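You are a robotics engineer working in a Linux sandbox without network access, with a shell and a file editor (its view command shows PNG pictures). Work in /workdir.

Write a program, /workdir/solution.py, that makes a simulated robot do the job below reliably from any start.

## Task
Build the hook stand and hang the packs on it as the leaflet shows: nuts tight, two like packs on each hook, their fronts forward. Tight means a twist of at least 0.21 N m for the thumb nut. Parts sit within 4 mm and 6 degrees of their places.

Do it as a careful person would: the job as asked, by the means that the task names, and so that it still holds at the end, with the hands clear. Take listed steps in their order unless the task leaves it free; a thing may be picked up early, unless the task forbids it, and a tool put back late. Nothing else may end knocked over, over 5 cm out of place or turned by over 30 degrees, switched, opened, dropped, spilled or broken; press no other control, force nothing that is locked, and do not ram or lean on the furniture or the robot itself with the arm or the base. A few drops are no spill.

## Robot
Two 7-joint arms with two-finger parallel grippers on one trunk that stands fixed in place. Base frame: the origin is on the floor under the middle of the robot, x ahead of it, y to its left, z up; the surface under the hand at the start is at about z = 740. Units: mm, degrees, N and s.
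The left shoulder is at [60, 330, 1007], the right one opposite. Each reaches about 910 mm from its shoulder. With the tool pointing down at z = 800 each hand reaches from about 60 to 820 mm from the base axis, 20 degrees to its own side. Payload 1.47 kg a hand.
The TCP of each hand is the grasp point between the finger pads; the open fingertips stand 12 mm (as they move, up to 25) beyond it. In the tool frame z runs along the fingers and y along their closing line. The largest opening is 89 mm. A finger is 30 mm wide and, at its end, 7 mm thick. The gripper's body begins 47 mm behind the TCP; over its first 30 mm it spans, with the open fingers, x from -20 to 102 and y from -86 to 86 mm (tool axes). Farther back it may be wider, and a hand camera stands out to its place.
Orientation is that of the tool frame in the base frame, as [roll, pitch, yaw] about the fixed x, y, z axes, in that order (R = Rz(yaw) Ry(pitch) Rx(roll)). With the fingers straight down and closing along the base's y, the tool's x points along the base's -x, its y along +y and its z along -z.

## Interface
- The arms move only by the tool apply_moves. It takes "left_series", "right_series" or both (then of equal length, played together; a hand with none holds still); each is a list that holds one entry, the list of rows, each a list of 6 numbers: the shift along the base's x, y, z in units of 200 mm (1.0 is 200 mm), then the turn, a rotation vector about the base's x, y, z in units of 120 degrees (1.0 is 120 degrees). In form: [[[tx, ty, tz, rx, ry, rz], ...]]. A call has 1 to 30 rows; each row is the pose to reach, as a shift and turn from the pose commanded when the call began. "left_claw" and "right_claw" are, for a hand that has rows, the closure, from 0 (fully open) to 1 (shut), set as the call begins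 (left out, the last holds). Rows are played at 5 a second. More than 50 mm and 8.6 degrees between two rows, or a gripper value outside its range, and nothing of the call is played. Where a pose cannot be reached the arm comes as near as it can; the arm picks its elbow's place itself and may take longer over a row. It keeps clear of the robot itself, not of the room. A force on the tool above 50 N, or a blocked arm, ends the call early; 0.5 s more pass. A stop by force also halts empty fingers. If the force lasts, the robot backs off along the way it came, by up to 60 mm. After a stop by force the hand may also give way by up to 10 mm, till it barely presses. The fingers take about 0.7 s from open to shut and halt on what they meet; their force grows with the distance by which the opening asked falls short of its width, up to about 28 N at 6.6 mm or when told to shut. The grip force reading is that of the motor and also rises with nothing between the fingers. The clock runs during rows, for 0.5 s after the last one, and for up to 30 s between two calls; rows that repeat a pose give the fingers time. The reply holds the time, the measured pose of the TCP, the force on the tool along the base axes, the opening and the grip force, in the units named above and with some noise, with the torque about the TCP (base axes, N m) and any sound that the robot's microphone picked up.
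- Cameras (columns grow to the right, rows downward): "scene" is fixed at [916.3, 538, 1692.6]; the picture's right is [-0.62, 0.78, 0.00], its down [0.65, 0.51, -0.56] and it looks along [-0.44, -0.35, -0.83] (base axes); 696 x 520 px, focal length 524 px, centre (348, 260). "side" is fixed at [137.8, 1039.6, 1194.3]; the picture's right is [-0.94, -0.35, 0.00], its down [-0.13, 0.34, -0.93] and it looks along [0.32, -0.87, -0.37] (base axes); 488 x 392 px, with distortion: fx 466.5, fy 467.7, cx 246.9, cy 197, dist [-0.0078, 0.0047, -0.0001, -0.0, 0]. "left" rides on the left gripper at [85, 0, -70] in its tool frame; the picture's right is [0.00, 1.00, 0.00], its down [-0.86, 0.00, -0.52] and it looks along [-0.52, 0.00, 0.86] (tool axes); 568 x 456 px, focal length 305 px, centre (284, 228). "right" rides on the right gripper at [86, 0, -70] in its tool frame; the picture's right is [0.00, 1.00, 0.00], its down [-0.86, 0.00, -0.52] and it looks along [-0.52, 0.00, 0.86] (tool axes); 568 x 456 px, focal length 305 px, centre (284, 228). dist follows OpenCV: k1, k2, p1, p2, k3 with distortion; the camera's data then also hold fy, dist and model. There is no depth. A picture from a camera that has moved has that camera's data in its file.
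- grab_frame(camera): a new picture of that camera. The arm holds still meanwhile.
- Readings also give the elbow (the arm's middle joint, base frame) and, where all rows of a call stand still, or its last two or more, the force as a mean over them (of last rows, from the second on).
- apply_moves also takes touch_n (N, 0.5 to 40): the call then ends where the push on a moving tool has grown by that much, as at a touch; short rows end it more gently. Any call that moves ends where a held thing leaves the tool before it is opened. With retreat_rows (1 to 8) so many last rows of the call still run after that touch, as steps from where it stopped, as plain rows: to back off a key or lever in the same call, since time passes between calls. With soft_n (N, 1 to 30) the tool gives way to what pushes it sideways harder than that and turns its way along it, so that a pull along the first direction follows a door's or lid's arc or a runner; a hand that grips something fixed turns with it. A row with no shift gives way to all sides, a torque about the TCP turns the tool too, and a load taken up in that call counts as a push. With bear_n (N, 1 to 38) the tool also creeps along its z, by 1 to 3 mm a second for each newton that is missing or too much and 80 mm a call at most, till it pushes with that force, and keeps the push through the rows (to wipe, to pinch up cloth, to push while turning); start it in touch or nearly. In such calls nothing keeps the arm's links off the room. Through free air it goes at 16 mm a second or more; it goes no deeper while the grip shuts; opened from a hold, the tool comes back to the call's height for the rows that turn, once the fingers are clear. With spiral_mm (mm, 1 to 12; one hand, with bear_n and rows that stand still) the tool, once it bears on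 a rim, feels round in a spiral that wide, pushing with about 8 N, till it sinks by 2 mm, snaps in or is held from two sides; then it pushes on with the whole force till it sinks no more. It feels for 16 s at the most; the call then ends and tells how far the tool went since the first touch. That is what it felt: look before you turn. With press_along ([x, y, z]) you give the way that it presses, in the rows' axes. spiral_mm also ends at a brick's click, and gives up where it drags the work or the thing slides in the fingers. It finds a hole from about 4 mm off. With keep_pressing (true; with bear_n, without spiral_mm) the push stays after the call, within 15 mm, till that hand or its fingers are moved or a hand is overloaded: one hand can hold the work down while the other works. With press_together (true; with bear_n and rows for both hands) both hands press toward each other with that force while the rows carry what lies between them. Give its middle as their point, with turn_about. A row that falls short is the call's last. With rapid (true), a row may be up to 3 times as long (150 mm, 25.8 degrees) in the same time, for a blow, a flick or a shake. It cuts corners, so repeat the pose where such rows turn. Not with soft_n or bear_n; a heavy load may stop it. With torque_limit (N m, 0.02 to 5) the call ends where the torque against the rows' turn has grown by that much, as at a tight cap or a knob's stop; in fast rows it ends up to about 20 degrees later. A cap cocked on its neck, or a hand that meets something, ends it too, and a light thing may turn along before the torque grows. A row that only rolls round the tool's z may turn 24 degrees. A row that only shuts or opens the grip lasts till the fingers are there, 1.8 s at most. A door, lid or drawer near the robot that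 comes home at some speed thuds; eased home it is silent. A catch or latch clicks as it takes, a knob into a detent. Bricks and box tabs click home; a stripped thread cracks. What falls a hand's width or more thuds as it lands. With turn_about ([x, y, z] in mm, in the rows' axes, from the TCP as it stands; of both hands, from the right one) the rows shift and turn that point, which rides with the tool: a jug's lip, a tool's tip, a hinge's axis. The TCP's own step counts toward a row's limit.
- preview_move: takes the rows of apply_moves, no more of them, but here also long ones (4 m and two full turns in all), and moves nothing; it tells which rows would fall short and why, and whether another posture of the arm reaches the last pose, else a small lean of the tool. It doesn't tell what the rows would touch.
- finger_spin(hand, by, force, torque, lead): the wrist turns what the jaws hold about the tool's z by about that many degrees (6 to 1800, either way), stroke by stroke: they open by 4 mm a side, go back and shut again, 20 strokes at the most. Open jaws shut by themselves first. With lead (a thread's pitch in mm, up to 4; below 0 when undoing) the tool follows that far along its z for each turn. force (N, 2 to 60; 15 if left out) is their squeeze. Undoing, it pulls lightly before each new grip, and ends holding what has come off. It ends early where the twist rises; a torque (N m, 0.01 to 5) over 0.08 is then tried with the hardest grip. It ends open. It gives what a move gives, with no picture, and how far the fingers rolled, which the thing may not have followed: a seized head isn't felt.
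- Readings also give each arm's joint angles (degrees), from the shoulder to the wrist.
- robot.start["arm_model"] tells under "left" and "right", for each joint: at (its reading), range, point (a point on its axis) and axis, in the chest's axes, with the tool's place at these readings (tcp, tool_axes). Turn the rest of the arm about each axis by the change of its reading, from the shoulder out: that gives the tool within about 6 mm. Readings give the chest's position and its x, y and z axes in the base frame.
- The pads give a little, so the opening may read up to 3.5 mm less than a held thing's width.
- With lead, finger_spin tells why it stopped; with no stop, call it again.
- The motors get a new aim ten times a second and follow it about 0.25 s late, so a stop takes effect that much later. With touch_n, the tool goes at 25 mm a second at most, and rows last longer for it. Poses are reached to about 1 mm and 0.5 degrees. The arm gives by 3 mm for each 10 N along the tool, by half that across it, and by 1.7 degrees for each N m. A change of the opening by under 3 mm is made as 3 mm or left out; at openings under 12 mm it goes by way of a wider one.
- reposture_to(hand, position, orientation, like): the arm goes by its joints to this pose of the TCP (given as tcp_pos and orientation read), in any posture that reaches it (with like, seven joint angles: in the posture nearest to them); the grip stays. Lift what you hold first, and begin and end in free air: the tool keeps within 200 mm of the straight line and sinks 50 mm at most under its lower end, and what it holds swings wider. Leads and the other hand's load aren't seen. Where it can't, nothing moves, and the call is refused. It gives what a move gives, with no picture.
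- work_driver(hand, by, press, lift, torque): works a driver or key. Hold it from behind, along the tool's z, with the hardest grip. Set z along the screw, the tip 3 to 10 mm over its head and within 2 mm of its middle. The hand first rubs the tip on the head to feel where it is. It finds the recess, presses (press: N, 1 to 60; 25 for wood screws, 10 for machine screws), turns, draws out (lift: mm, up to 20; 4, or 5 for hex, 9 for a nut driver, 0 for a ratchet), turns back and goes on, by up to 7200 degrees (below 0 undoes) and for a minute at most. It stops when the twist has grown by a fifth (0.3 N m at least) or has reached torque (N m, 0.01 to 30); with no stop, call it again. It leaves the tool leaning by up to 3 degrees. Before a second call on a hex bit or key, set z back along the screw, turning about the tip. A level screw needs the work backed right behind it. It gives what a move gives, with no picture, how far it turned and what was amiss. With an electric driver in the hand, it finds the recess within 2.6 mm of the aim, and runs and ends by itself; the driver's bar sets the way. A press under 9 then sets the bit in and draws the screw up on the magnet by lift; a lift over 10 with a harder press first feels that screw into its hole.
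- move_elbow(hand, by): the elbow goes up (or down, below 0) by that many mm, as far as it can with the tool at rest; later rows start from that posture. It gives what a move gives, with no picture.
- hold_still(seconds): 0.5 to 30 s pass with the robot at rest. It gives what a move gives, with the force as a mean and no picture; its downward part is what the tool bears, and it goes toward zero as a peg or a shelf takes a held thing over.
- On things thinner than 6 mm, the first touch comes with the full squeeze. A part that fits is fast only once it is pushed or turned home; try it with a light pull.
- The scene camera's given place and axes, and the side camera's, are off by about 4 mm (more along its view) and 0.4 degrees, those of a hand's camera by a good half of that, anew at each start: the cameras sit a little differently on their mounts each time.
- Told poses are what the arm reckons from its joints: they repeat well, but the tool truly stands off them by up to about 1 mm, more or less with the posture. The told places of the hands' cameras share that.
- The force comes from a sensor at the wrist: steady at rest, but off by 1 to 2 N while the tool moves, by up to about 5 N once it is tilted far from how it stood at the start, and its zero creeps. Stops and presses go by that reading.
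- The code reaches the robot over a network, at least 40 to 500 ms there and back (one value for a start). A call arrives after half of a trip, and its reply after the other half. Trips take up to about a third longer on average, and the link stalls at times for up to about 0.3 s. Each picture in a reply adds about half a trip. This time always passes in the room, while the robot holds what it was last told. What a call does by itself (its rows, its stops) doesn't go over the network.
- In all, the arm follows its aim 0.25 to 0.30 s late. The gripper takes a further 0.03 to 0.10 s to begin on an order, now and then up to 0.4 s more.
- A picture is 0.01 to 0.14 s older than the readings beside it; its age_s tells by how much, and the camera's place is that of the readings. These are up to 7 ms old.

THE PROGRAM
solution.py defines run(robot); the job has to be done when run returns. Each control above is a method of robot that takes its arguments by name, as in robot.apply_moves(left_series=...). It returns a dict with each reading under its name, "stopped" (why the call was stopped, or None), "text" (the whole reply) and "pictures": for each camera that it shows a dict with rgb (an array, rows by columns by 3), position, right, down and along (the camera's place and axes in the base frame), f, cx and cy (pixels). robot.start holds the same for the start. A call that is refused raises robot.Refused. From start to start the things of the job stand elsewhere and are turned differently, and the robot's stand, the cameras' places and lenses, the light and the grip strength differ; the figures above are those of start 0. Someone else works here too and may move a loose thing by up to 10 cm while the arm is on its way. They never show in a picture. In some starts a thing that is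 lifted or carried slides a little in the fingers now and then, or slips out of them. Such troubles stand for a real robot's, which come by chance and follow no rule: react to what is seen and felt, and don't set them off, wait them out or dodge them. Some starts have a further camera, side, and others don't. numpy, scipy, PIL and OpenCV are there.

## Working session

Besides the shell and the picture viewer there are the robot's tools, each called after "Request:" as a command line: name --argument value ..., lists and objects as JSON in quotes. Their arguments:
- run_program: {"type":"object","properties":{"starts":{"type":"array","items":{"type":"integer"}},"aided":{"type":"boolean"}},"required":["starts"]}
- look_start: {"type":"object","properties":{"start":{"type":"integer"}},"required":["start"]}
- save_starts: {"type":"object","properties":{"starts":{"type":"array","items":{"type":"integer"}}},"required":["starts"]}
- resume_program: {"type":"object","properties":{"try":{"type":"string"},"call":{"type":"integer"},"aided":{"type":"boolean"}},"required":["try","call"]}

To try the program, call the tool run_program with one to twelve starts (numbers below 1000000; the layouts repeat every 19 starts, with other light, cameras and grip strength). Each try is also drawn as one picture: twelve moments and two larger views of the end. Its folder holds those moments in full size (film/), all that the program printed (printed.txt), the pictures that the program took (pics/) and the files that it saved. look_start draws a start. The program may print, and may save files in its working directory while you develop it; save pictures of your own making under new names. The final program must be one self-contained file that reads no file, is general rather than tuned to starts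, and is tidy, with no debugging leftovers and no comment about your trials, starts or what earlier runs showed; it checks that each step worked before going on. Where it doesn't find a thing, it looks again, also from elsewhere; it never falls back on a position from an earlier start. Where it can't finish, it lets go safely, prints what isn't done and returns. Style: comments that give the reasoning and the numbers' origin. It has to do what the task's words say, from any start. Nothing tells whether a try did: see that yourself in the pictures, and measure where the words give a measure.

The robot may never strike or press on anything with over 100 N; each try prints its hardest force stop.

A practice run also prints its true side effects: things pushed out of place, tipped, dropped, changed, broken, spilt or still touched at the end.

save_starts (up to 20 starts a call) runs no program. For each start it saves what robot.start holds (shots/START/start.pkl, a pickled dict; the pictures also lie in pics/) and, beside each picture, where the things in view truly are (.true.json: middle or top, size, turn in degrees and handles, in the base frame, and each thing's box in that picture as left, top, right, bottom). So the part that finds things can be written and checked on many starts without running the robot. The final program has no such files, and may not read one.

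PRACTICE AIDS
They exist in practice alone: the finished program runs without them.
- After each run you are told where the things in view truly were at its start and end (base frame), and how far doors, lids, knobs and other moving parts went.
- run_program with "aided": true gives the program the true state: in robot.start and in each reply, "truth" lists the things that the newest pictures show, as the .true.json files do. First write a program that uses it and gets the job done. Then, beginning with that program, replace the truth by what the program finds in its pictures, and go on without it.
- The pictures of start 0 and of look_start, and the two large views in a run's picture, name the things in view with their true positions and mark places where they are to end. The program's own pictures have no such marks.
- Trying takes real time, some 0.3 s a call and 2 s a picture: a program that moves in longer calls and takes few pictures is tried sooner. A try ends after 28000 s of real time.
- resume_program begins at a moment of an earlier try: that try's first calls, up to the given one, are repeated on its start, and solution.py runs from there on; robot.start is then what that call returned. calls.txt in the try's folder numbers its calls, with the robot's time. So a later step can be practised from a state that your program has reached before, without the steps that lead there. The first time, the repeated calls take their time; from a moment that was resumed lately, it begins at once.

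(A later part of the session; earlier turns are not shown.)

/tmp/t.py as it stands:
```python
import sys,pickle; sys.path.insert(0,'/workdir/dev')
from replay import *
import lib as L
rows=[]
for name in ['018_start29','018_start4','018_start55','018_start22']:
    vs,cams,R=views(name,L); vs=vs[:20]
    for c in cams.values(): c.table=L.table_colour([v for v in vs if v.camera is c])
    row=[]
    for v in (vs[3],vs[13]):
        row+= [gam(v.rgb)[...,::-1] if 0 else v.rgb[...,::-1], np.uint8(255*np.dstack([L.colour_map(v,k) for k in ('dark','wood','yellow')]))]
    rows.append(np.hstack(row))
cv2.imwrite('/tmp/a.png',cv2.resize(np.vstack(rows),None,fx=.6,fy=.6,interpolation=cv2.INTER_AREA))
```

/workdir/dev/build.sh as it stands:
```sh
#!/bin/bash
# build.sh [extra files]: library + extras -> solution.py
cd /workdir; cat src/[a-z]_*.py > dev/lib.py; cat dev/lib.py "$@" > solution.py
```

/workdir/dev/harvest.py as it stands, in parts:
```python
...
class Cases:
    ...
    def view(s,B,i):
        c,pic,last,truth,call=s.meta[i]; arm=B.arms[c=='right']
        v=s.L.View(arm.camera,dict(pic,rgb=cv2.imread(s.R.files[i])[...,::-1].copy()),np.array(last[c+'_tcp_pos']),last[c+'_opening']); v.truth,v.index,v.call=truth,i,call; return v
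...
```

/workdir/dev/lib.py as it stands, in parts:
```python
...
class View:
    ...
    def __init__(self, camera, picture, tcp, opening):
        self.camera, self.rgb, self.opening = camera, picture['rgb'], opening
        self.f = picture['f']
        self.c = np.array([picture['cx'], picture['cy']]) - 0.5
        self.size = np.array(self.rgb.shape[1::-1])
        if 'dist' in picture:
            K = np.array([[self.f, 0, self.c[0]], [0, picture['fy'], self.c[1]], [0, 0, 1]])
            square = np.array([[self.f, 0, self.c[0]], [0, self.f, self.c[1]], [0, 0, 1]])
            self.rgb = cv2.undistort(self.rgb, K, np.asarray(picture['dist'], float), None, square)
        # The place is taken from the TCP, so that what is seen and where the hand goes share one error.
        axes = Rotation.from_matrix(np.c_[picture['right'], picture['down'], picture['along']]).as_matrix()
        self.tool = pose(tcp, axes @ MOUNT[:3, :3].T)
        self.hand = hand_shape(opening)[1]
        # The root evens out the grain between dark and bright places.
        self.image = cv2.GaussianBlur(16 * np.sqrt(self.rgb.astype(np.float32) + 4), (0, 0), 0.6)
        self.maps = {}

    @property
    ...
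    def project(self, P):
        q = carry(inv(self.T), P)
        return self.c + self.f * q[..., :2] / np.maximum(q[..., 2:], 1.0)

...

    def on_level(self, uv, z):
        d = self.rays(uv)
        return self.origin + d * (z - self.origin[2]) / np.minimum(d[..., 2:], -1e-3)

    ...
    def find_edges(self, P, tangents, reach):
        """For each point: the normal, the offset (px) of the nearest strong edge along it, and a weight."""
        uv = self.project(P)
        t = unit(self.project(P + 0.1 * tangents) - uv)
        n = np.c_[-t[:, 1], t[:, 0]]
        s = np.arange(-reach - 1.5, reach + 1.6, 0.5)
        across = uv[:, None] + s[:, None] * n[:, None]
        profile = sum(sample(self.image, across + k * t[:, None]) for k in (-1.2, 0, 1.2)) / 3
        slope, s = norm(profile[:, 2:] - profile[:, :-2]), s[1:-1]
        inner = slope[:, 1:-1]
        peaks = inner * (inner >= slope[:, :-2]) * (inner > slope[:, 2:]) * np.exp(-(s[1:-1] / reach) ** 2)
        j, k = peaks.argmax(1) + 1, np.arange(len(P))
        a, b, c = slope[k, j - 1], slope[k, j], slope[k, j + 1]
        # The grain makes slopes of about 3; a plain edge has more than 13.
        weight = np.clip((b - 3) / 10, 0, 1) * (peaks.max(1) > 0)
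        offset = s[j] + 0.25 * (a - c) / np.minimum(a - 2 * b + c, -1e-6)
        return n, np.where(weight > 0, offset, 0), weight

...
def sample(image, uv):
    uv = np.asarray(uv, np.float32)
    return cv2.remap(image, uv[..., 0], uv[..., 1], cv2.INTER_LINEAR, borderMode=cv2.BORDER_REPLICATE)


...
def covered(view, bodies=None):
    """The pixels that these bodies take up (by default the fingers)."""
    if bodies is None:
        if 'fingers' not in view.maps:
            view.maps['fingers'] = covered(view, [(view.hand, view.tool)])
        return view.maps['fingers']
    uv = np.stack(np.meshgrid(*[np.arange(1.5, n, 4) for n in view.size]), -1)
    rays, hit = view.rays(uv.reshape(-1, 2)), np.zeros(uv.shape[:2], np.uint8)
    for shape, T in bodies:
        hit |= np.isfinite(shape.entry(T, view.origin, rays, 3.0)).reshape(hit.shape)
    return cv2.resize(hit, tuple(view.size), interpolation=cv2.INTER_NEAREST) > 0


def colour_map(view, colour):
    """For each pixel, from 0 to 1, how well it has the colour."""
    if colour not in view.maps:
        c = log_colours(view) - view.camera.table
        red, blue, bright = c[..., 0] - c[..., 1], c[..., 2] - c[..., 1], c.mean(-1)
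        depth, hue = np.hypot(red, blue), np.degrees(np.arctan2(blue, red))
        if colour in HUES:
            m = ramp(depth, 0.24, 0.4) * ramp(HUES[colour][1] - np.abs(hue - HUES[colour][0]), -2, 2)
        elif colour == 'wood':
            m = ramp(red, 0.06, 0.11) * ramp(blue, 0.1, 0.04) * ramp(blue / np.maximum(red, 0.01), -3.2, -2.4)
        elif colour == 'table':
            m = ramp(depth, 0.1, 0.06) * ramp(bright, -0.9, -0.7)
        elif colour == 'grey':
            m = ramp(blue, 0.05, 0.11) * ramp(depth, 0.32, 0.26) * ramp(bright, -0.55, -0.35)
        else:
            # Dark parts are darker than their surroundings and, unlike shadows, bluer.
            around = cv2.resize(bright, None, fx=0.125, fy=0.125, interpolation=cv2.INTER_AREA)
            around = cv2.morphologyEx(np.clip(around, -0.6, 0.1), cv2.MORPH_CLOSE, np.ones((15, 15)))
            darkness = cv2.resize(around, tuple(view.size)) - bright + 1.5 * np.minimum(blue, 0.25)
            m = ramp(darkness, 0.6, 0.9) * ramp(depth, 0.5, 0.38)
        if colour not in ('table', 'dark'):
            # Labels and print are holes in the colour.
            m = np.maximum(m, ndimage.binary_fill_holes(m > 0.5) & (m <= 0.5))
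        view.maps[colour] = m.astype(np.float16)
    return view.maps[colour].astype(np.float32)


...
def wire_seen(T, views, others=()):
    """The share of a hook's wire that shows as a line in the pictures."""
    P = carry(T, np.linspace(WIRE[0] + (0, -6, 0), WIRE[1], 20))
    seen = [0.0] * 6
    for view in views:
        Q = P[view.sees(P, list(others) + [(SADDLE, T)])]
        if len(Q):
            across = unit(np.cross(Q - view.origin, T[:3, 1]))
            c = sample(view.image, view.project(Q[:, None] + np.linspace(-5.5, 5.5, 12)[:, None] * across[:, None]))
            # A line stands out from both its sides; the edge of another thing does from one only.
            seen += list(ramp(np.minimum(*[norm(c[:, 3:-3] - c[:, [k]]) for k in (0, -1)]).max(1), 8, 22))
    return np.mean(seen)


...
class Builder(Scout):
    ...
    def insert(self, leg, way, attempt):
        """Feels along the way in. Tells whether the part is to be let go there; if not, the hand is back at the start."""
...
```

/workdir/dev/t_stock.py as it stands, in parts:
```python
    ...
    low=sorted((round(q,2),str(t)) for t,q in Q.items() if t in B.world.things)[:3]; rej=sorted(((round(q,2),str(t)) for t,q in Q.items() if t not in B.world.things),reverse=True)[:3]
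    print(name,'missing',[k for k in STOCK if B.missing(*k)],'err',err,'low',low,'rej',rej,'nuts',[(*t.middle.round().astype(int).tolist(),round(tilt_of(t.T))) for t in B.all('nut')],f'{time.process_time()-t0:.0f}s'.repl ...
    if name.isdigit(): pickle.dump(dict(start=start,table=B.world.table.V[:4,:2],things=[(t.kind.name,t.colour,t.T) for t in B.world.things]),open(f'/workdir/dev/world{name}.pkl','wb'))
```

```bash
cd /workdir && ls -la --time-style=full-iso runs/020_start11/pics | tail -8; for d in runs/020_*; do echo $d $(ls $d/pics | tail -1) $(stat -c %y $d/pics/$(ls $d/pics | tail -1)) $(cat $d/log.txt $d/printed.txt | wc -c); done; head -70 runs/018_start11/calls.txt | cut -c1-100 | tail -22; head -3 runs/018_start11/log.txt; ls -la --time-style=full-iso runs/018_start11/pics | sed -n '44,70p'
```

```text
-rw-r--r-- 1 agent agent    194 1970-01-01 00:00:00.000000000 +0000 069_right.json
-rw-r--r-- 1 agent agent 311552 1970-01-01 00:00:00.000000000 +0000 069_right.png
-rw-r--r-- 1 agent agent    194 1970-01-01 00:00:00.000000000 +0000 072_right.json
-rw-r--r-- 1 agent agent 317612 1970-01-01 00:00:00.000000000 +0000 072_right.png
-rw-r--r-- 1 agent agent    191 1970-01-01 00:00:00.000000000 +0000 076_right.json
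-rw-r--r-- 1 agent agent 325707 1970-01-01 00:00:00.000000000 +0000 076_right.png
-rw-r--r-- 1 agent agent    194 1970-01-01 00:00:00.000000000 +0000 079_right.json
-rw-r--r-- 1 agent agent 306709 1970-01-01 00:00:00.000000000 +0000 079_right.png
runs/020_start11 079_right.png 1970-01-01 00:00:00.000000000 +0000 0
runs/020_start22 093_right.png 1970-01-01 00:00:00.000000000 +0000 0
runs/020_start25 079_right.png 1970-01-01 00:00:00.000000000 +0000 0
runs/020_start26 087_right.png 1970-01-01 00:00:00.000000000 +0000 0
runs/020_start55 079_right.png 1970-01-01 00:00:00.000000000 +0000 0
runs/020_start57 079_right.png 1970-01-01 00:00:00.000000000 +0000 0
runs/020_start58 079_right.png 1970-01-01 00:00:00.000000000 +0000 0
runs/020_start65 081_right.png 1970-01-01 00:00:00.000000000 +0000 0
runs/020_start66 079_right.png 1970-01-01 00:00:00.000000000 +0000 0
runs/020_start69 088_right.png 1970-01-01 00:00:00.000000000 +0000 0
runs/020_start71 079_right.png 1970-01-01 00:00:00.000000000 +0000 0
runs/020_start81 079_right.png 1970-01-01 00:00:00.000000000 +0000 0
49 112.5 s apply_moves
50 112.7 s grab_frame
51 115.6 s apply_moves
52 115.8 s grab_frame
53 118.7 s apply_moves
54 118.9 s grab_frame
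55 125.3 s apply_moves
56 130.2 s apply_moves
57 130.3 s grab_frame
58 134.2 s apply_moves
59 134.4 s grab_frame
60 137.3 s apply_moves
61 137.5 s grab_frame
62 140.4 s apply_moves
63 140.6 s grab_frame
64 149.7 s apply_moves
65 149.9 s grab_frame
66 154.0 s apply_moves
67 154.2 s grab_frame
68 160.1 s apply_moves
69 161.6 s apply_moves
70 161.8 s grab_frame
[154s c67 p30] left post [555. 350. 748.] -> left post cost 0.1 tilts 0 0 G [  0.   0. 123.] cpu 81
[209s c76 p32]    stop: apply_moves stopped in row 19 (left hand): the force on the tool changed by as much as was asked; the 
[219s c83 p34] The left post sits 0.2 mm and 0.9 degrees off its place.
-rw-r--r-- 1 agent agent    197 1970-01-01 00:00:00.000000000 +0000 051_right.json
-rw-r--r-- 1 agent agent 310840 1970-01-01 00:00:00.000000000 +0000 051_right.png
-rw-r--r-- 1 agent agent    197 1970-01-01 00:00:00.000000000 +0000 053_right.json
-rw-r--r-- 1 agent agent 315497 1970-01-01 00:00:00.000000000 +0000 053_right.png
-rw-r--r-- 1 agent agent    196 1970-01-01 00:00:00.000000000 +0000 056_right.json
-rw-r--r-- 1 agent agent 328830 1970-01-01 00:00:00.000000000 +0000 056_right.png
-rw-r--r-- 1 agent agent    195 1970-01-01 00:00:00.000000000 +0000 058_right.json
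-rw-r--r-- 1 agent agent 308147 1970-01-01 00:00:00.000000000 +0000 058_right.png
-rw-r--r-- 1 agent agent    193 1970-01-01 00:00:00.000000000 +0000 061_right.json
-rw-r--r-- 1 agent agent 306179 1970-01-01 00:00:00.000000000 +0000 061_right.png
-rw-r--r-- 1 agent agent    197 1970-01-01 00:00:00.000000000 +0000 063_right.json
-rw-r--r-- 1 agent agent 311833 1970-01-01 00:00:00.000000000 +0000 063_right.png
-rw-r--r-- 1 agent agent    198 1970-01-01 00:00:00.000000000 +0000 066_right.json
-rw-r--r-- 1 agent agent 307844 1970-01-01 00:00:00.000000000 +0000 066_right.png
-rw-r--r-- 1 agent agent    196 1970-01-01 00:00:00.000000000 +0000 068_right.json
-rw-r--r-- 1 agent agent 312129 1970-01-01 00:00:00.000000000 +0000 068_right.png
-rw-r--r-- 1 agent agent    192 1970-01-01 00:00:00.000000000 +0000 072_left.json
-rw-r--r-- 1 agent agent 344980 1970-01-01 00:00:00.000000000 +0000 072_left.png
-rw-r--r-- 1 agent agent    196 1970-01-01 00:00:00.000000000 +0000 075_left.json
-rw-r--r-- 1 agent agent 334200 1970-01-01 00:00:00.000000000 +0000 075_left.png
-rw-r--r-- 1 agent agent    198 1970-01-01 00:00:00.000000000 +0000 077_left.json
-rw-r--r-- 1 agent agent 343199 1970-01-01 00:00:00.000000000 +0000 077_left.png
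-rw-r--r-- 1 agent agent    195 1970-01-01 00:00:00.000000000 +0000 079_left.json
-rw-r--r-- 1 agent agent 336767 1970-01-01 00:00:00.000000000 +0000 079_left.png
-rw-r--r-- 1 agent agent    198 1970-01-01 00:00:00.000000000 +0000 082_left.json
-rw-r--r-- 1 agent agent 327607 1970-01-01 00:00:00.000000000 +0000 082_left.png
-rw-r--r-- 1 agent agent    198 1970-01-01 00:00:00.000000000 +0000 084_left.json
```

```bash
cd /workdir && rm -rf runs/020_* && grep -n "\.image\|\.maps" src/*.py && python - <<'E'
import sys; sys.path.insert(0,'dev'); from ed import *
sub(C,'''        # The root evens out the grain between dark and bright places.
        self.image = cv2.GaussianBlur(16 * np.sqrt(self.rgb.astype(np.float32) + 4), (0, 0), 0.6)
        self.maps = {}
''','''        # The root evens out the grain between dark and bright places. Whole numbers, in 64ths, take less memory.
        self.image = np.uint16(64 * cv2.GaussianBlur(16 * np.sqrt(self.rgb.astype(np.float32) + 4), (0, 0), 0.6))
        self.fingers, self.colour, self.map = None, None, None
''')
sub(C,'''    def on_level(self, uv, z):''','''    def shades(self, uv):
        return sample(self.image, uv) / np.float32(64)

    def on_level(self, uv, z):''')
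sub(C,"sum(sample(self.image, across + k * t[:, None]) for","sum(self.shades(across + k * t[:, None]) for")
sub(D,"c = sample(view.image, view.project(","c = view.shades(view.project(")
sub(D,'''        if 'fingers' not in view.maps:
            view.maps['fingers'] = covered(view, [(view.hand, view.tool)])
        return view.maps['fingers']
''','''        if view.fingers is None:
            view.fingers = covered(view, [(view.hand, view.tool)])
        return view.fingers
''')
sub(D,'''how well it has the colour."""
    if colour not in view.maps:''','''how well it has the colour. The view keeps the last such map."""
    if colour != view.colour:''')
sub(D,'''        view.maps[colour] = m.astype(np.float16)
    return view.maps[colour].astype(np.float32)''','''        view.colour, view.map = colour, np.uint8(255 * m)
    return view.map / np.float32(255)''')
E
bash dev/build.sh dev/wrap.py; (python dev/t_stock.py 018_start29 018_start26 2>&1 | sed 's/np.float64//g' > /tmp/ts.txt &); python /tmp/t.py; sleep 30; cat /tmp/ts.txt
```

```text
src/c_fit.py:29:        self.image = cv2.GaussianBlur(16 * np.sqrt(self.rgb.astype(np.float32) + 4), (0, 0), 0.6)
src/c_fit.py:30:        self.maps = {}
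src/c_fit.py:79:        profile = sum(sample(self.image, across + k * t[:, None]) for k in (-1.2, 0, 1.2)) / 3
src/d_find.py:31:        if 'fingers' not in view.maps:
src/d_find.py:32:            view.maps['fingers'] = covered(view, [(view.hand, view.tool)])
src/d_find.py:33:        return view.maps['fingers']
src/d_find.py:43:    if colour not in view.maps:
src/d_find.py:64:        view.maps[colour] = m.astype(np.float16)
src/d_find.py:65:    return view.maps[colour].astype(np.float32)
src/d_find.py:182:            c = sample(view.image, view.project(Q[:, None] + np.linspace(-5.5, 5.5, 12)[:, None] * across[:, None]))
libs 77 78 shared 41
import 123 123 shared 42
mock 140 140 shared 44
before green 215 216 shared 47
before wood 220 220 shared 50
before green 220 220 shared 50
before green 220 220 shared 50
before pink 221 221 shared 51
before yellow 222 222 shared 51
before blue 230 230 shared 51
before purple 230 230 shared 51
before dark 230 230 shared 51
before grey 232 232 shared 51
end 232 232 shared 51
```

```bash
sleep 45; cat /tmp/ts.txt
```

```text
018_start29 missing [] err [] low [((0.35), 'post'), ((0.42), 'post'), ((0.47), 'hook')] rej [((0.14), 'post'), ((0.1), 'post'), ((0.06), 'post')] nuts [(404, 404, 749, 0), (579, 167, 757, 0)] 61s
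018_start26 missing [] err [] low [((0.29), 'hook'), ((0.38), 'post'), ((0.42), 'post')] rej [((0.29), 'nut'), ((0.26), 'post'), ((0.15), 'nut')] nuts [(667, 107, 750, 4), (565, 254, 757, 0)] 49s
```

Request:
run_program --starts '[57,58,81,65,66,69,71,11,55,22,26,25]' --aided true

```text
start 57: the program ran to its end; ended at 1636 s after 673 calls; force stops 0; side effects: none; picture: runs/021_start57/film.png
truly, at the start (base frame, mm): hook stand base middle [447.0, 38.0, 759.0], turned -94.0 degrees; square post middle [555.0, 450.0, 827.0], turned -90.0 degrees; square post middle [555.0, 380.0, 827.0], turned -90.0 degrees; crossbar middle [303.0, 8.0, 752.0], turned 83.0 degrees; saddle hook middle [394.0, 506.0, 756.0], turned 62.0 degrees; hair tie pack middle [524.0, -310.0, 789.0], turned -88.0 degrees; hair tie pack middle [579.0, -237.0, 789.0], turned -169.0 degrees; saddle hook middle [275.0, 373.0, 787.0], turned 128.0 degrees; hair clip pack middle [408.0, -336.0, 789.0], turned -56.0 degrees; hair clip pack middle [305.0, -235.0, 789.0], turned -17.0 degrees; saddle hook middle [615.0, 546.0, 756.0], turned -179.0 degrees; shower cap pack middle [380.0, -403.0, 789.0], turned 156.0 degrees; shower cap pack middle [618.0, 102.0, 789.0], turned -51.0 degrees; saddle hook middle [341.0, 254.0, 756.0], turned 88.0 degrees; hair net pack middle [657.0, -403.0, 789.0], turned 173.0 degrees; hair net pack middle [448.0, -199.0, 789.0], turned -28.0 degrees
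truly, at the end (base frame, mm): hook stand base middle [447.0, 38.0, 759.0], turned -94.0 degrees; square post middle [481.0, -111.0, 826.0], turned -97.0 degrees; square post middle [503.0, 180.0, 826.0], turned -97.0 degrees; crossbar middle [492.0, 34.0, 887.0], turned 86.0 degrees; saddle hook middle [462.0, 135.0, 890.0], turned -94.0 degrees; hair tie pack middle [435.0, 138.0, 841.0], turned -94.0 degrees; hair tie pack middle [476.0, 135.0, 842.0], turned -96.0 degrees; saddle hook middle [449.0, -63.0, 890.0], turned -94.0 degrees; hair clip pack middle [432.0, 72.0, 841.0], turned -95.0 degrees; hair clip pack middle [471.0, 68.0, 842.0], turned -95.0 degrees; saddle hook middle [458.0, 69.0, 890.0], turned -94.0 degrees; shower cap pack middle [429.0, 4.0, 841.0], turned -95.0 degrees; shower cap pack middle [468.0, 2.0, 842.0], turned -96.0 degrees; saddle hook middle [453.0, 3.0, 890.0], turned -94.0 degrees; hair net pack middle [422.0, -61.0, 841.0], turned -94.0 degrees; hair net pack middle [461.0, -64.0, 842.0], turned -94.0 degrees
The stand is built and all packs hang on it.
end cpu 166

start 58: the program ran to its end; ended at 1540 s after 748 calls; force stops 0; side effects: none; picture: runs/021_start58/film.png
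truly, at the start (base frame, mm): hook stand base middle [566.0, -35.0, 759.0], turned -92.0 degrees; square post middle [605.0, 350.0, 827.0], turned -90.0 degrees; square post middle [605.0, 280.0, 827.0], turned -90.0 degrees; crossbar middle [330.0, -95.0, 752.0], turned -94.0 degrees; saddle hook middle [671.0, 157.0, 756.0], turned 171.0 degrees; hair tie pack middle [570.0, -260.0, 789.0], turned 33.0 degrees; hair tie pack middle [387.0, -356.0, 789.0], turned 85.0 degrees; saddle hook middle [548.0, 444.0, 756.0], turned -178.0 degrees; hair clip pack middle [688.0, -146.0, 789.0], turned -99.0 degrees; hair clip pack middle [483.0, -244.0, 789.0], turned -42.0 degrees; saddle hook middle [730.0, 328.0, 756.0], turned 101.0 degrees; shower cap pack middle [627.0, -356.0, 789.0], turned -102.0 degrees; shower cap pack middle [431.0, -156.0, 789.0], turned 2.0 degrees; saddle hook middle [409.0, 260.0, 764.0], turned -145.0 degrees; hair net pack middle [676.0, -248.0, 789.0], turned 171.0 degrees; hair net pack middle [379.0, -494.0, 789.0], turned 29.0 degrees
truly, at the end (base frame, mm): hook stand base middle [566.0, -35.0, 759.0], turned -92.0 degrees; square post middle [615.0, 110.0, 826.0], turned -94.0 degrees; square post middle [606.0, -182.0, 826.0], turned -94.0 degrees; crossbar middle [611.0, -36.0, 887.0], turned 88.0 degrees; saddle hook middle [572.0, -134.0, 890.0], turned -92.0 degrees; hair tie pack middle [590.0, 64.0, 842.0], turned -94.0 degrees; hair tie pack middle [550.0, 65.0, 841.0], turned -92.0 degrees; saddle hook middle [575.0, -2.0, 890.0], turned -92.0 degrees; hair clip pack middle [549.0, 0.0, 841.0], turned -93.0 degrees; hair clip pack middle [589.0, -1.0, 842.0], turned -94.0 degrees; saddle hook middle [577.0, 64.0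, 890.0], turned -92.0 degrees; shower cap pack middle [586.0, -67.0, 842.0], turned -94.0 degrees; shower cap pack middle [547.0, -66.0, 841.0], turned -93.0 degrees; saddle hook middle [573.0, -68.0, 890.0], turned -92.0 degrees; hair net pack middle [584.0, -134.0, 842.0], turned -92.0 degrees; hair net pack middle [545.0, -133.0, 841.0], turned -92.0 degrees
The stand is built and all packs hang on it.
end cpu 220

start 81: the program ran to its end; ended at 1418 s after 665 calls; force stops 0; side effects: none; picture: runs/021_start81/film.png
truly, at the start (base frame, mm): hook stand base middle [462.0, 30.0, 759.0], turned -89.0 degrees; square post middle [555.0, 400.0, 827.0], turned -90.0 degrees; square post middle [555.0, 330.0, 827.0], turned -90.0 degrees; crossbar middle [340.0, -48.0, 752.0], turned -85.0 degrees; saddle hook middle [440.0, 403.0, 764.0], turned -115.0 degrees; hair tie pack middle [364.0, -436.0, 789.0], turned -152.0 degrees; hair tie pack middle [343.0, -252.0, 789.0], turned 75.0 degrees; saddle hook middle [397.0, 303.0, 764.0], turned 103.0 degrees; hair clip pack middle [467.0, -259.0, 789.0], turned 92.0 degrees; hair clip pack middle [279.0, -149.0, 789.0], turned 121.0 degrees; saddle hook middle [260.0, 232.0, 756.0], turned -174.0 degrees; shower cap pack middle [443.0, -199.0, 789.0], turned 166.0 degrees; shower cap pack middle [400.0, -323.0, 789.0], turned 124.0 degrees; saddle hook middle [524.0, 507.0, 756.0], turned -125.0 degrees; hair net pack middle [527.0, -241.0, 789.0], turned 93.0 degrees; hair net pack middle [596.0, -2.0, 789.0], turned 106.0 degrees
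truly, at the end (base frame, mm): hook stand base middle [462.0, 30.0, 759.0], turned -89.0 degrees; square post middle [510.0, -115.0, 826.0], turned 178.0 degrees; square post middle [503.0, 177.0, 826.0], turned -92.0 degrees; crossbar middle [507.0, 31.0, 887.0], turned -88.0 degrees; saddle hook middle [471.0, -4.0, 890.0], turned -88.0 degrees; hair tie pack middle [441.0, 129.0, 841.0], turned -89.0 degrees; hair tie pack middle [481.0, 129.0, 842.0], turned -89.0 degrees; saddle hook middle [470.0, 63.0, 890.0], turned -88.0 degrees; hair clip pack middle [443.0, 63.0, 841.0], turned -89.0 degrees; hair clip pack middle [485.0, 64.0, 842.0], turned -88.0 degrees; saddle hook middle [473.0, -69.0, 890.0], turned -88.0 degrees; shower cap pack middle [486.0, -3.0, 842.0], turned -91.0 degrees; shower cap pack middle [444.0, -3.0, 841.0], turned -89.0 degrees; saddle hook middle [468.0, 129.0, 890.0], turned -88.0 degrees; hair net pack middle [446.0, -70.0, 841.0], turned -89.0 degrees; hair net pack middle [486.0, -68.0, 842.0], turned -88.0 degrees
The stand is built and all packs hang on it.
end cpu 173

start 65: the program ran to its end; ended at 1564 s after 639 calls; force stops 0; side effects: none; picture: runs/021_start65/film.png
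truly, at the start (base frame, mm): hook stand base middle [438.0, -18.0, 759.0], turned -91.0 degrees; square post middle [505.0, 350.0, 827.0], turned -90.0 degrees; square post middle [505.0, 280.0, 827.0], turned -90.0 degrees; crossbar middle [256.0, 78.0, 752.0], turned -76.0 degrees; saddle hook middle [426.0, 262.0, 764.0], turned 115.0 degrees; hair tie pack middle [544.0, -224.0, 789.0], turned 56.0 degrees; hair tie pack middle [256.0, -464.0, 789.0], turned 143.0 degrees; saddle hook middle [318.0, 328.0, 764.0], turned -134.0 degrees; hair clip pack middle [599.0, -420.0, 789.0], turned 6.0 degrees; hair clip pack middle [366.0, -388.0, 789.0], turned 173.0 degrees; saddle hook middle [428.0, 364.0, 764.0], turned 5.0 degrees; shower cap pack middle [428.0, -287.0, 789.0], turned -96.0 degrees; shower cap pack middle [332.0, -320.0, 789.0], turned -108.0 degrees; saddle hook middle [556.0, -31.0, 756.0], turned -4.0 degrees; hair net pack middle [308.0, -116.0, 789.0], turned -57.0 degrees; hair net pack middle [342.0, -499.0, 789.0], turned 61.0 degrees
truly, at the end (base frame, mm): hook stand base middle [438.0, -18.0, 759.0], turned -91.0 degrees; square post middle [484.0, 128.0, 826.0], turned -93.0 degrees; square post middle [481.0, -164.0, 826.0], turned 177.0 degrees; crossbar middle [483.0, -18.0, 887.0], turned -90.0 degrees; saddle hook middle [446.0, -118.0, 890.0], turned -90.0 degrees; hair tie pack middle [460.0, 80.0, 842.0], turned -91.0 degrees; hair tie pack middle [420.0, 81.0, 841.0], turned -92.0 degrees; saddle hook middle [446.0, -51.0, 890.0], turned -90.0 degrees; hair clip pack middle [422.0, 15.0, 841.0], turned -91.0 degrees; hair clip pack middle [461.0, 15.0, 842.0], turned -92.0 degrees; saddle hook middle [447.0, 15.0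, 890.0], turned -90.0 degrees; shower cap pack middle [460.0, -51.0, 842.0], turned -92.0 degrees; shower cap pack middle [420.0, -50.0, 841.0], turned -91.0 degrees; saddle hook middle [447.0, 80.0, 890.0], turned -90.0 degrees; hair net pack middle [459.0, -118.0, 842.0], turned -91.0 degrees; hair net pack middle [418.0, -118.0, 841.0], turned -90.0 degrees
The stand is built and all packs hang on it.
end cpu 155

start 66: the program ran to its end; ended at 1586 s after 711 calls; force stops 0; side effects: none; picture: runs/021_start66/film.png
truly, at the start (base frame, mm): hook stand base middle [585.0, -105.0, 759.0], turned 65.0 degrees; square post middle [655.0, 300.0, 827.0], turned -90.0 degrees; square post middle [655.0, 230.0, 827.0], turned -90.0 degrees; crossbar middle [410.0, -81.0, 752.0], turned -90.0 degrees; saddle hook middle [516.0, 330.0, 764.0], turned 95.0 degrees; hair tie pack middle [589.0, -373.0, 789.0], turned 118.0 degrees; hair tie pack middle [488.0, -426.0, 789.0], turned 176.0 degrees; saddle hook middle [391.0, 271.0, 764.0], turned -34.0 degrees; hair clip pack middle [522.0, -592.0, 789.0], turned -92.0 degrees; hair clip pack middle [525.0, -485.0, 789.0], turned -32.0 degrees; saddle hook middle [743.0, 200.0, 756.0], turned -15.0 degrees; shower cap pack middle [490.0, -361.0, 789.0], turned -107.0 degrees; shower cap pack middle [361.0, -490.0, 789.0], turned 124.0 degrees; saddle hook middle [463.0, 113.0, 758.0], turned -104.0 degrees; hair net pack middle [740.0, -539.0, 789.0], turned 103.0 degrees; hair net pack middle [794.0, -364.0, 789.0], turned 89.0 degrees
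truly, at the end (base frame, mm): hook stand base middle [585.0, -105.0, 759.0], turned 65.0 degrees; square post middle [483.0, -219.0, 826.0], turned -117.0 degrees; square post middle [605.0, 47.0, 826.0], turned -117.0 degrees; crossbar middle [544.0, -86.0, 887.0], turned 65.0 degrees; saddle hook middle [617.0, -12.0, 890.0], turned 65.0 degrees; hair tie pack middle [523.0, -187.0, 842.0], turned 64.0 degrees; hair tie pack middle [560.0, -203.0, 841.0], turned 65.0 degrees; saddle hook middle [563.0, -131.0, 890.0], turned 65.0 degrees; hair clip pack middle [587.0, -143.0, 841.0], turned 64.0 degrees; hair clip pack middle [550.0, -126.0, 842.0], turned 63.0 degrees; saddle hook middle [590.0, -71.0, 890.0], turned 65.0 degrees; shower cap pack middle [616.0, -83.0, 841.0], turned 67.0 degrees; shower cap pack middle [577.0, -66.0, 842.0], turned 62.0 degrees; saddle hook middle [536.0, -191.0, 890.0], turned 65.0 degrees; hair net pack middle [606.0, -7.0, 842.0], turned 66.0 degrees; hair net pack middle [641.0, -23.0, 841.0], turned 66.0 degrees
The stand is built and all packs hang on it.
end cpu 190

start 69: the program ran to its end; ended at 1698 s after 734 calls; force stops 0; side effects: none; picture: runs/021_start69/film.png
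truly, at the start (base frame, mm): hook stand base middle [696.0, -66.0, 759.0], turned 110.0 degrees; square post middle [705.0, 300.0, 827.0], turned -90.0 degrees; square post middle [705.0, 230.0, 827.0], turned -90.0 degrees; crossbar middle [419.0, 35.0, 752.0], turned -95.0 degrees; saddle hook middle [780.0, 264.0, 756.0], turned 18.0 degrees; hair tie pack middle [482.0, -273.0, 789.0], turned -148.0 degrees; hair tie pack middle [609.0, -472.0, 789.0], turned -28.0 degrees; saddle hook middle [605.0, 228.0, 764.0], turned -147.0 degrees; hair clip pack middle [452.0, -374.0, 789.0], turned -107.0 degrees; hair clip pack middle [663.0, -287.0, 789.0], turned -177.0 degrees; saddle hook middle [492.0, 274.0, 764.0], turned -178.0 degrees; shower cap pack middle [715.0, -606.0, 789.0], turned 104.0 degrees; shower cap pack middle [489.0, -222.0, 789.0], turned 0.0 degrees; saddle hook middle [514.0, -119.0, 756.0], turned -140.0 degrees; hair net pack middle [766.0, -431.0, 789.0], turned -87.0 degrees; hair net pack middle [447.0, -612.0, 789.0], turned 57.0 degrees
truly, at the end (base frame, mm): hook stand base middle [696.0, -66.0, 759.0], turned 110.0 degrees; square post middle [703.0, -219.0, 826.0], turned -162.0 degrees; square post middle [604.0, 57.0, 826.0], turned -162.0 degrees; crossbar middle [654.0, -81.0, 887.0], turned -70.0 degrees; saddle hook middle [654.0, 24.0, 890.0], turned 110.0 degrees; hair tie pack middle [747.0, -153.0, 841.0], turned 111.0 degrees; hair tie pack middle [711.0, -166.0, 842.0], turned 109.0 degrees; saddle hook middle [677.0, -37.0, 890.0], turned 110.0 degrees; hair clip pack middle [725.0, -91.0, 841.0], turned 110.0 degrees; hair clip pack middle [688.0, -104.0, 842.0], turned 109.0 degrees; saddle hook middle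 [699.0, -100.0, 890.0], turned 110.0 degrees; shower cap pack middle [701.0, -29.0, 841.0], turned 110.0 degrees; shower cap pack middle [664.0, -42.0, 842.0], turned 109.0 degrees; saddle hook middle [722.0, -161.0, 890.0], turned 110.0 degrees; hair net pack middle [679.0, 33.0, 841.0], turned 110.0 degrees; hair net pack middle [642.0, 20.0, 842.0], turned 110.0 degrees
The stand is built and all packs hang on it.
end cpu 306

start 71: the program ran to its end; ended at 489 s after 296 calls; force stops 0; side effects: none; picture: runs/021_start71/film.png
truly, at the start (base frame, mm): hook stand base middle [441.0, -22.0, 759.0], turned -90.0 degrees; square post middle [555.0, 350.0, 827.0], turned -90.0 degrees; square post middle [555.0, 280.0, 827.0], turned -90.0 degrees; crossbar middle [304.0, -202.0, 752.0], turned -75.0 degrees; saddle hook middle [263.0, 194.0, 750.0], turned -130.0 degrees; hair tie pack middle [337.0, -532.0, 789.0], turned -51.0 degrees; hair tie pack middle [675.0, -411.0, 789.0], turned -106.0 degrees; saddle hook middle [466.0, 324.0, 764.0], turned -142.0 degrees; hair clip pack middle [429.0, -328.0, 789.0], turned 5.0 degrees; hair clip pack middle [502.0, -225.0, 789.0], turned -150.0 degrees; saddle hook middle [383.0, 431.0, 756.0], turned -133.0 degrees; shower cap pack middle [645.0, -314.0, 789.0], turned 115.0 degrees; shower cap pack middle [504.0, -357.0, 789.0], turned 31.0 degrees; saddle hook middle [604.0, 400.0, 756.0], turned -97.0 degrees; hair net pack middle [467.0, -565.0, 789.0], turned -65.0 degrees; hair net pack middle [295.0, -454.0, 789.0], turned -171.0 degrees
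truly, at the end (base frame, mm): hook stand base middle [441.0, -22.0, 759.0], turned -90.0 degrees; square post middle [487.0, 123.0, 826.0], turned -90.0 degrees; square post middle [478.0, -81.0, 769.0], turned -177.0 degrees; crossbar middle [304.0, -202.0, 752.0], turned -75.0 degrees; saddle hook middle [263.0, 194.0, 750.0], turned -130.0 degrees; hair tie pack middle [337.0, -532.0, 789.0], turned -51.0 degrees; hair tie pack middle [675.0, -411.0, 789.0], turned -106.0 degrees; saddle hook middle [466.0, 324.0, 764.0], turned -142.0 degrees; hair clip pack middle [429.0, -328.0, 789.0], turned 5.0 degrees; hair clip pack middle [502.0, -225.0, 789.0], turned -150.0 degrees; saddle hook middle [383.0, 431.0, 756.0], turned -133.0 degrees; shower cap pack middle [645.0, -314.0, 789.0], turned 115.0 degrees; shower cap pack middle [504.0, -357.0, 789.0], turned 31.0 degrees; saddle hook middle [604.0, 400.0, 756.0], turned -97.0 degrees; hair net pack middle [467.0, -565.0, 789.0], turned -65.0 degrees; hair net pack middle [295.0, -454.0, 789.0], turned -171.0 degrees
Stopped: the right post cannot be put in place.
end cpu 128

start 11: the program ran to its end; ended at 1710 s after 800 calls; force stops 0; side effects: none; picture: runs/021_start11/film.png
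truly, at the start (base frame, mm): hook stand base middle [465.0, -40.0, 759.0], turned -90.0 degrees; square post middle [555.0, 350.0, 827.0], turned -90.0 degrees; square post middle [555.0, 280.0, 827.0], turned -90.0 degrees; crossbar middle [277.0, -85.0, 752.0], turned 83.0 degrees; saddle hook middle [330.0, 141.0, 756.0], turned 94.0 degrees; hair tie pack middle [377.0, -411.0, 789.0], turned -21.0 degrees; hair tie pack middle [339.0, -513.0, 789.0], turned -137.0 degrees; saddle hook middle [354.0, 19.0, 756.0], turned 158.0 degrees; hair clip pack middle [358.0, -205.0, 789.0], turned -103.0 degrees; hair clip pack middle [530.0, -253.0, 789.0], turned 141.0 degrees; saddle hook middle [477.0, 255.0, 764.0], turned -115.0 degrees; shower cap pack middle [484.0, -341.0, 789.0], turned 82.0 degrees; shower cap pack middle [312.0, -306.0, 789.0], turned 177.0 degrees; saddle hook middle [586.0, 91.0, 756.0], turned 166.0 degrees; hair net pack middle [438.0, -464.0, 789.0], turned 176.0 degrees; hair net pack middle [610.0, -230.0, 789.0], turned -47.0 degrees
truly, at the end (base frame, mm): hook stand base middle [465.0, -40.0, 759.0], turned -90.0 degrees; square post middle [510.0, 106.0, 826.0], turned -92.0 degrees; square post middle [510.0, -186.0, 826.0], turned -93.0 degrees; crossbar middle [509.0, -39.0, 887.0], turned 90.0 degrees; saddle hook middle [473.0, -5.0, 890.0], turned -90.0 degrees; hair tie pack middle [488.0, 60.0, 842.0], turned -92.0 degrees; hair tie pack middle [448.0, 61.0, 841.0], turned -91.0 degrees; saddle hook middle [473.0, 61.0, 890.0], turned -90.0 degrees; hair clip pack middle [487.0, -5.0, 842.0], turned -90.0 degrees; hair clip pack middle [445.0, -5.0, 841.0], turned -90.0 degrees; saddle hook middle [473.0, -139.0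, 890.0], turned -90.0 degrees; shower cap pack middle [448.0, -71.0, 841.0], turned -91.0 degrees; shower cap pack middle [488.0, -72.0, 842.0], turned -92.0 degrees; saddle hook middle [473.0, -72.0, 890.0], turned -90.0 degrees; hair net pack middle [448.0, -139.0, 841.0], turned -90.0 degrees; hair net pack middle [488.0, -139.0, 842.0], turned -90.0 degrees
The stand is built and all packs hang on it.
end cpu 202

start 55: the program ran to its end; ended at 1552 s after 657 calls; force stops 0; side effects: none; picture: runs/021_start55/film.png
truly, at the start (base frame, mm): hook stand base middle [507.0, -70.0, 759.0], turned 1.0 degrees; square post middle [555.0, 400.0, 827.0], turned -90.0 degrees; square post middle [555.0, 330.0, 827.0], turned -90.0 degrees; crossbar middle [296.0, 47.0, 752.0], turned 102.0 degrees; saddle hook middle [608.0, 504.0, 756.0], turned 143.0 degrees; hair tie pack middle [493.0, -194.0, 789.0], turned -127.0 degrees; hair tie pack middle [458.0, -321.0, 789.0], turned -29.0 degrees; saddle hook middle [433.0, 432.0, 764.0], turned 90.0 degrees; hair clip pack middle [330.0, -222.0, 789.0], turned 95.0 degrees; hair clip pack middle [578.0, -181.0, 789.0], turned -9.0 degrees; saddle hook middle [412.0, 182.0, 756.0], turned -118.0 degrees; shower cap pack middle [264.0, -211.0, 789.0], turned -164.0 degrees; shower cap pack middle [542.0, -453.0, 789.0], turned -65.0 degrees; saddle hook middle [323.0, 310.0, 764.0], turned 12.0 degrees; hair net pack middle [673.0, -368.0, 789.0], turned 72.0 degrees; hair net pack middle [298.0, -304.0, 789.0], turned 69.0 degrees
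truly, at the end (base frame, mm): hook stand base middle [507.0, -70.0, 759.0], turned 1.0 degrees; square post middle [652.0, -23.0, 826.0], turned -92.0 degrees; square post middle [361.0, -27.0, 826.0], turned 179.0 degrees; crossbar middle [506.0, -25.0, 887.0], turned -179.0 degrees; saddle hook middle [474.0, -62.0, 890.0], turned 1.0 degrees; hair tie pack middle [407.0, -51.0, 842.0], turned 1.0 degrees; hair tie pack middle [408.0, -90.0, 841.0], turned 0.0 degrees; saddle hook middle [606.0, -60.0, 890.0], turned 1.0 degrees; hair clip pack middle [474.0, -50.0, 842.0], turned -1.0 degrees; hair clip pack middle [474.0, -89.0, 841.0], turned 0.0 degrees; saddle hook middle [408.0, -64.0, 890.0], turned 1.0 degrees; shower cap pack middle [540.0, -49.0, 842.0], turned 0.0 degrees; shower cap pack middle [540.0, -88.0, 841.0], turned 1.0 degrees; saddle hook middle [540.0, -61.0, 890.0], turned 1.0 degrees; hair net pack middle [606.0, -48.0, 842.0], turned 1.0 degrees; hair net pack middle [607.0, -86.0, 841.0], turned 1.0 degrees
The stand is built and all packs hang on it.
end cpu 162

start 22: the program ran to its end; ended at 1437 s after 695 calls; force stops 0; side effects: none; picture: runs/021_start22/film.png
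truly, at the start (base frame, mm): hook stand base middle [430.0, -61.0, 759.0], turned -93.0 degrees; square post middle [555.0, 350.0, 827.0], turned -90.0 degrees; square post middle [555.0, 280.0, 827.0], turned -90.0 degrees; crossbar middle [318.0, -61.0, 752.0], turned -91.0 degrees; saddle hook middle [276.0, 31.0, 756.0], turned -6.0 degrees; hair tie pack middle [556.0, -397.0, 789.0], turned 131.0 degrees; hair tie pack middle [491.0, -334.0, 789.0], turned 126.0 degrees; saddle hook middle [325.0, 183.0, 764.0], turned 23.0 degrees; hair clip pack middle [605.0, -473.0, 789.0], turned -172.0 degrees; hair clip pack middle [564.0, -63.0, 789.0], turned -107.0 degrees; saddle hook middle [604.0, 13.0, 756.0], turned 86.0 degrees; shower cap pack middle [453.0, -437.0, 789.0], turned 80.0 degrees; shower cap pack middle [262.0, -175.0, 789.0], turned -50.0 degrees; saddle hook middle [523.0, 413.0, 756.0], turned -90.0 degrees; hair net pack middle [388.0, -312.0, 789.0], turned 141.0 degrees; hair net pack middle [599.0, -128.0, 789.0], turned 21.0 degrees
truly, at the end (base frame, mm): hook stand base middle [430.0, -61.0, 759.0], turned -93.0 degrees; square post middle [483.0, 82.0, 826.0], turned -96.0 degrees; square post middle [466.0, -209.0, 826.0], turned 175.0 degrees; crossbar middle [475.0, -64.0, 887.0], turned -93.0 degrees; saddle hook middle [443.0, 35.0, 890.0], turned -93.0 degrees; hair tie pack middle [417.0, 37.0, 841.0], turned -93.0 degrees; hair tie pack middle [456.0, 35.0, 842.0], turned -94.0 degrees; saddle hook middle [440.0, -29.0, 890.0], turned -93.0 degrees; hair clip pack middle [413.0, -27.0, 841.0], turned -93.0 degrees; hair clip pack middle [454.0, -29.0, 842.0], turned -94.0 degrees; saddle hook middle [433.0, -161.0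, 890.0], turned -93.0 degrees; shower cap pack middle [452.0, -95.0, 842.0], turned -95.0 degrees; shower cap pack middle [412.0, -93.0, 841.0], turned -94.0 degrees; saddle hook middle [437.0, -95.0, 890.0], turned -93.0 degrees; hair net pack middle [407.0, -160.0, 841.0], turned -93.0 degrees; hair net pack middle [446.0, -162.0, 842.0], turned -93.0 degrees
The stand is built and all packs hang on it.
end cpu 169

start 26: the program ran to its end; ended at 1520 s after 677 calls; force stops 0; side effects: none; picture: runs/021_start26/film.png
truly, at the start (base frame, mm): hook stand base middle [544.0, -77.0, 759.0], turned -86.0 degrees; square post middle [655.0, 300.0, 827.0], turned -90.0 degrees; square post middle [655.0, 230.0, 827.0], turned -90.0 degrees; crossbar middle [407.0, -91.0, 752.0], turned -80.0 degrees; saddle hook middle [734.0, 260.0, 756.0], turned 80.0 degrees; hair tie pack middle [521.0, -401.0, 789.0], turned -126.0 degrees; hair tie pack middle [503.0, -502.0, 789.0], turned -114.0 degrees; saddle hook middle [455.0, 177.0, 764.0], turned 15.0 degrees; hair clip pack middle [718.0, -381.0, 789.0], turned 109.0 degrees; hair clip pack middle [732.0, -265.0, 789.0], turned -5.0 degrees; saddle hook middle [672.0, 391.0, 756.0], turned -152.0 degrees; shower cap pack middle [453.0, -413.0, 789.0], turned -171.0 degrees; shower cap pack middle [711.0, -82.0, 789.0], turned 73.0 degrees; saddle hook middle [732.0, 100.0, 756.0], turned 177.0 degrees; hair net pack middle [715.0, -155.0, 789.0], turned 143.0 degrees; hair net pack middle [605.0, -307.0, 789.0], turned 174.0 degrees
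truly, at the end (base frame, mm): hook stand base middle [544.0, -77.0, 759.0], turned -86.0 degrees; square post middle [580.0, 71.0, 826.0], turned -88.0 degrees; square post middle [598.0, -220.0, 826.0], turned -179.0 degrees; crossbar middle [588.0, -74.0, 887.0], turned -86.0 degrees; saddle hook middle [558.0, -176.0, 890.0], turned -86.0 degrees; hair tie pack middle [519.0, 22.0, 841.0], turned -87.0 degrees; hair tie pack middle [560.0, 24.0, 842.0], turned -88.0 degrees; saddle hook middle [546.0, 23.0, 890.0], turned -86.0 degrees; hair clip pack middle [523.0, -44.0, 841.0], turned -88.0 degrees; hair clip pack middle [564.0, -42.0, 842.0], turned -88.0 degrees; saddle hook middle [554.0, -110.0, 890.0], turned -86.0 degrees; shower cap pack middle [567.0, -109.0, 842.0], turned -89.0 degrees; shower cap pack middle [528.0, -111.0, 841.0], turned -89.0 degrees; saddle hook middle [550.0, -44.0, 890.0], turned -86.0 degrees; hair net pack middle [531.0, -178.0, 841.0], turned -86.0 degrees; hair net pack middle [572.0, -175.0, 842.0], turned -87.0 degrees
The stand is built and all packs hang on it.
end cpu 223

start 25: the program ran to its end; ended at 1322 s after 614 calls; force stops 0; side effects: none; picture: runs/021_start25/film.png
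truly, at the start (base frame, mm): hook stand base middle [468.0, -75.0, 759.0], turned -93.0 degrees; square post middle [555.0, 300.0, 827.0], turned -90.0 degrees; square post middle [555.0, 230.0, 827.0], turned -90.0 degrees; crossbar middle [365.0, -44.0, 752.0], turned -91.0 degrees; saddle hook middle [632.0, 128.0, 756.0], turned -40.0 degrees; hair tie pack middle [337.0, -276.0, 789.0], turned 142.0 degrees; hair tie pack middle [483.0, -473.0, 789.0], turned 165.0 degrees; saddle hook middle [301.0, 331.0, 764.0], turned -163.0 degrees; hair clip pack middle [380.0, -430.0, 789.0], turned -7.0 degrees; hair clip pack middle [632.0, -278.0, 789.0], turned 1.0 degrees; saddle hook middle [384.0, 200.0, 772.0], turned -90.0 degrees; shower cap pack middle [591.0, -449.0, 789.0], turned 16.0 degrees; shower cap pack middle [518.0, -283.0, 789.0], turned -136.0 degrees; saddle hook middle [269.0, 182.0, 756.0], turned -10.0 degrees; hair net pack middle [591.0, -366.0, 789.0], turned -49.0 degrees; hair net pack middle [337.0, -512.0, 789.0], turned 142.0 degrees
truly, at the end (base frame, mm): hook stand base middle [468.0, -75.0, 759.0], turned -93.0 degrees; square post middle [519.0, 68.0, 826.0], turned -96.0 degrees; square post middle [505.0, -223.0, 826.0], turned 175.0 degrees; crossbar middle [513.0, -78.0, 887.0], turned -93.0 degrees; saddle hook middle [475.0, -109.0, 890.0], turned -93.0 degrees; hair tie pack middle [494.0, 23.0, 842.0], turned -94.0 degrees; hair tie pack middle [454.0, 25.0, 841.0], turned -93.0 degrees; saddle hook middle [472.0, -175.0, 890.0], turned -93.0 degrees; hair clip pack middle [452.0, -40.0, 841.0], turned -93.0 degrees; hair clip pack middle [491.0, -43.0, 842.0], turned -94.0 degrees; saddle hook middle [481.0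, 23.0, 890.0], turned -93.0 degrees; shower cap pack middle [488.0, -109.0, 842.0], turned -95.0 degrees; shower cap pack middle [448.0, -107.0, 841.0], turned -93.0 degrees; saddle hook middle [478.0, -43.0, 890.0], turned -93.0 degrees; hair net pack middle [485.0, -176.0, 842.0], turned -93.0 degrees; hair net pack middle [445.0, -174.0, 841.0], turned -93.0 degrees
The stand is built and all packs hang on it.
end cpu 147
```

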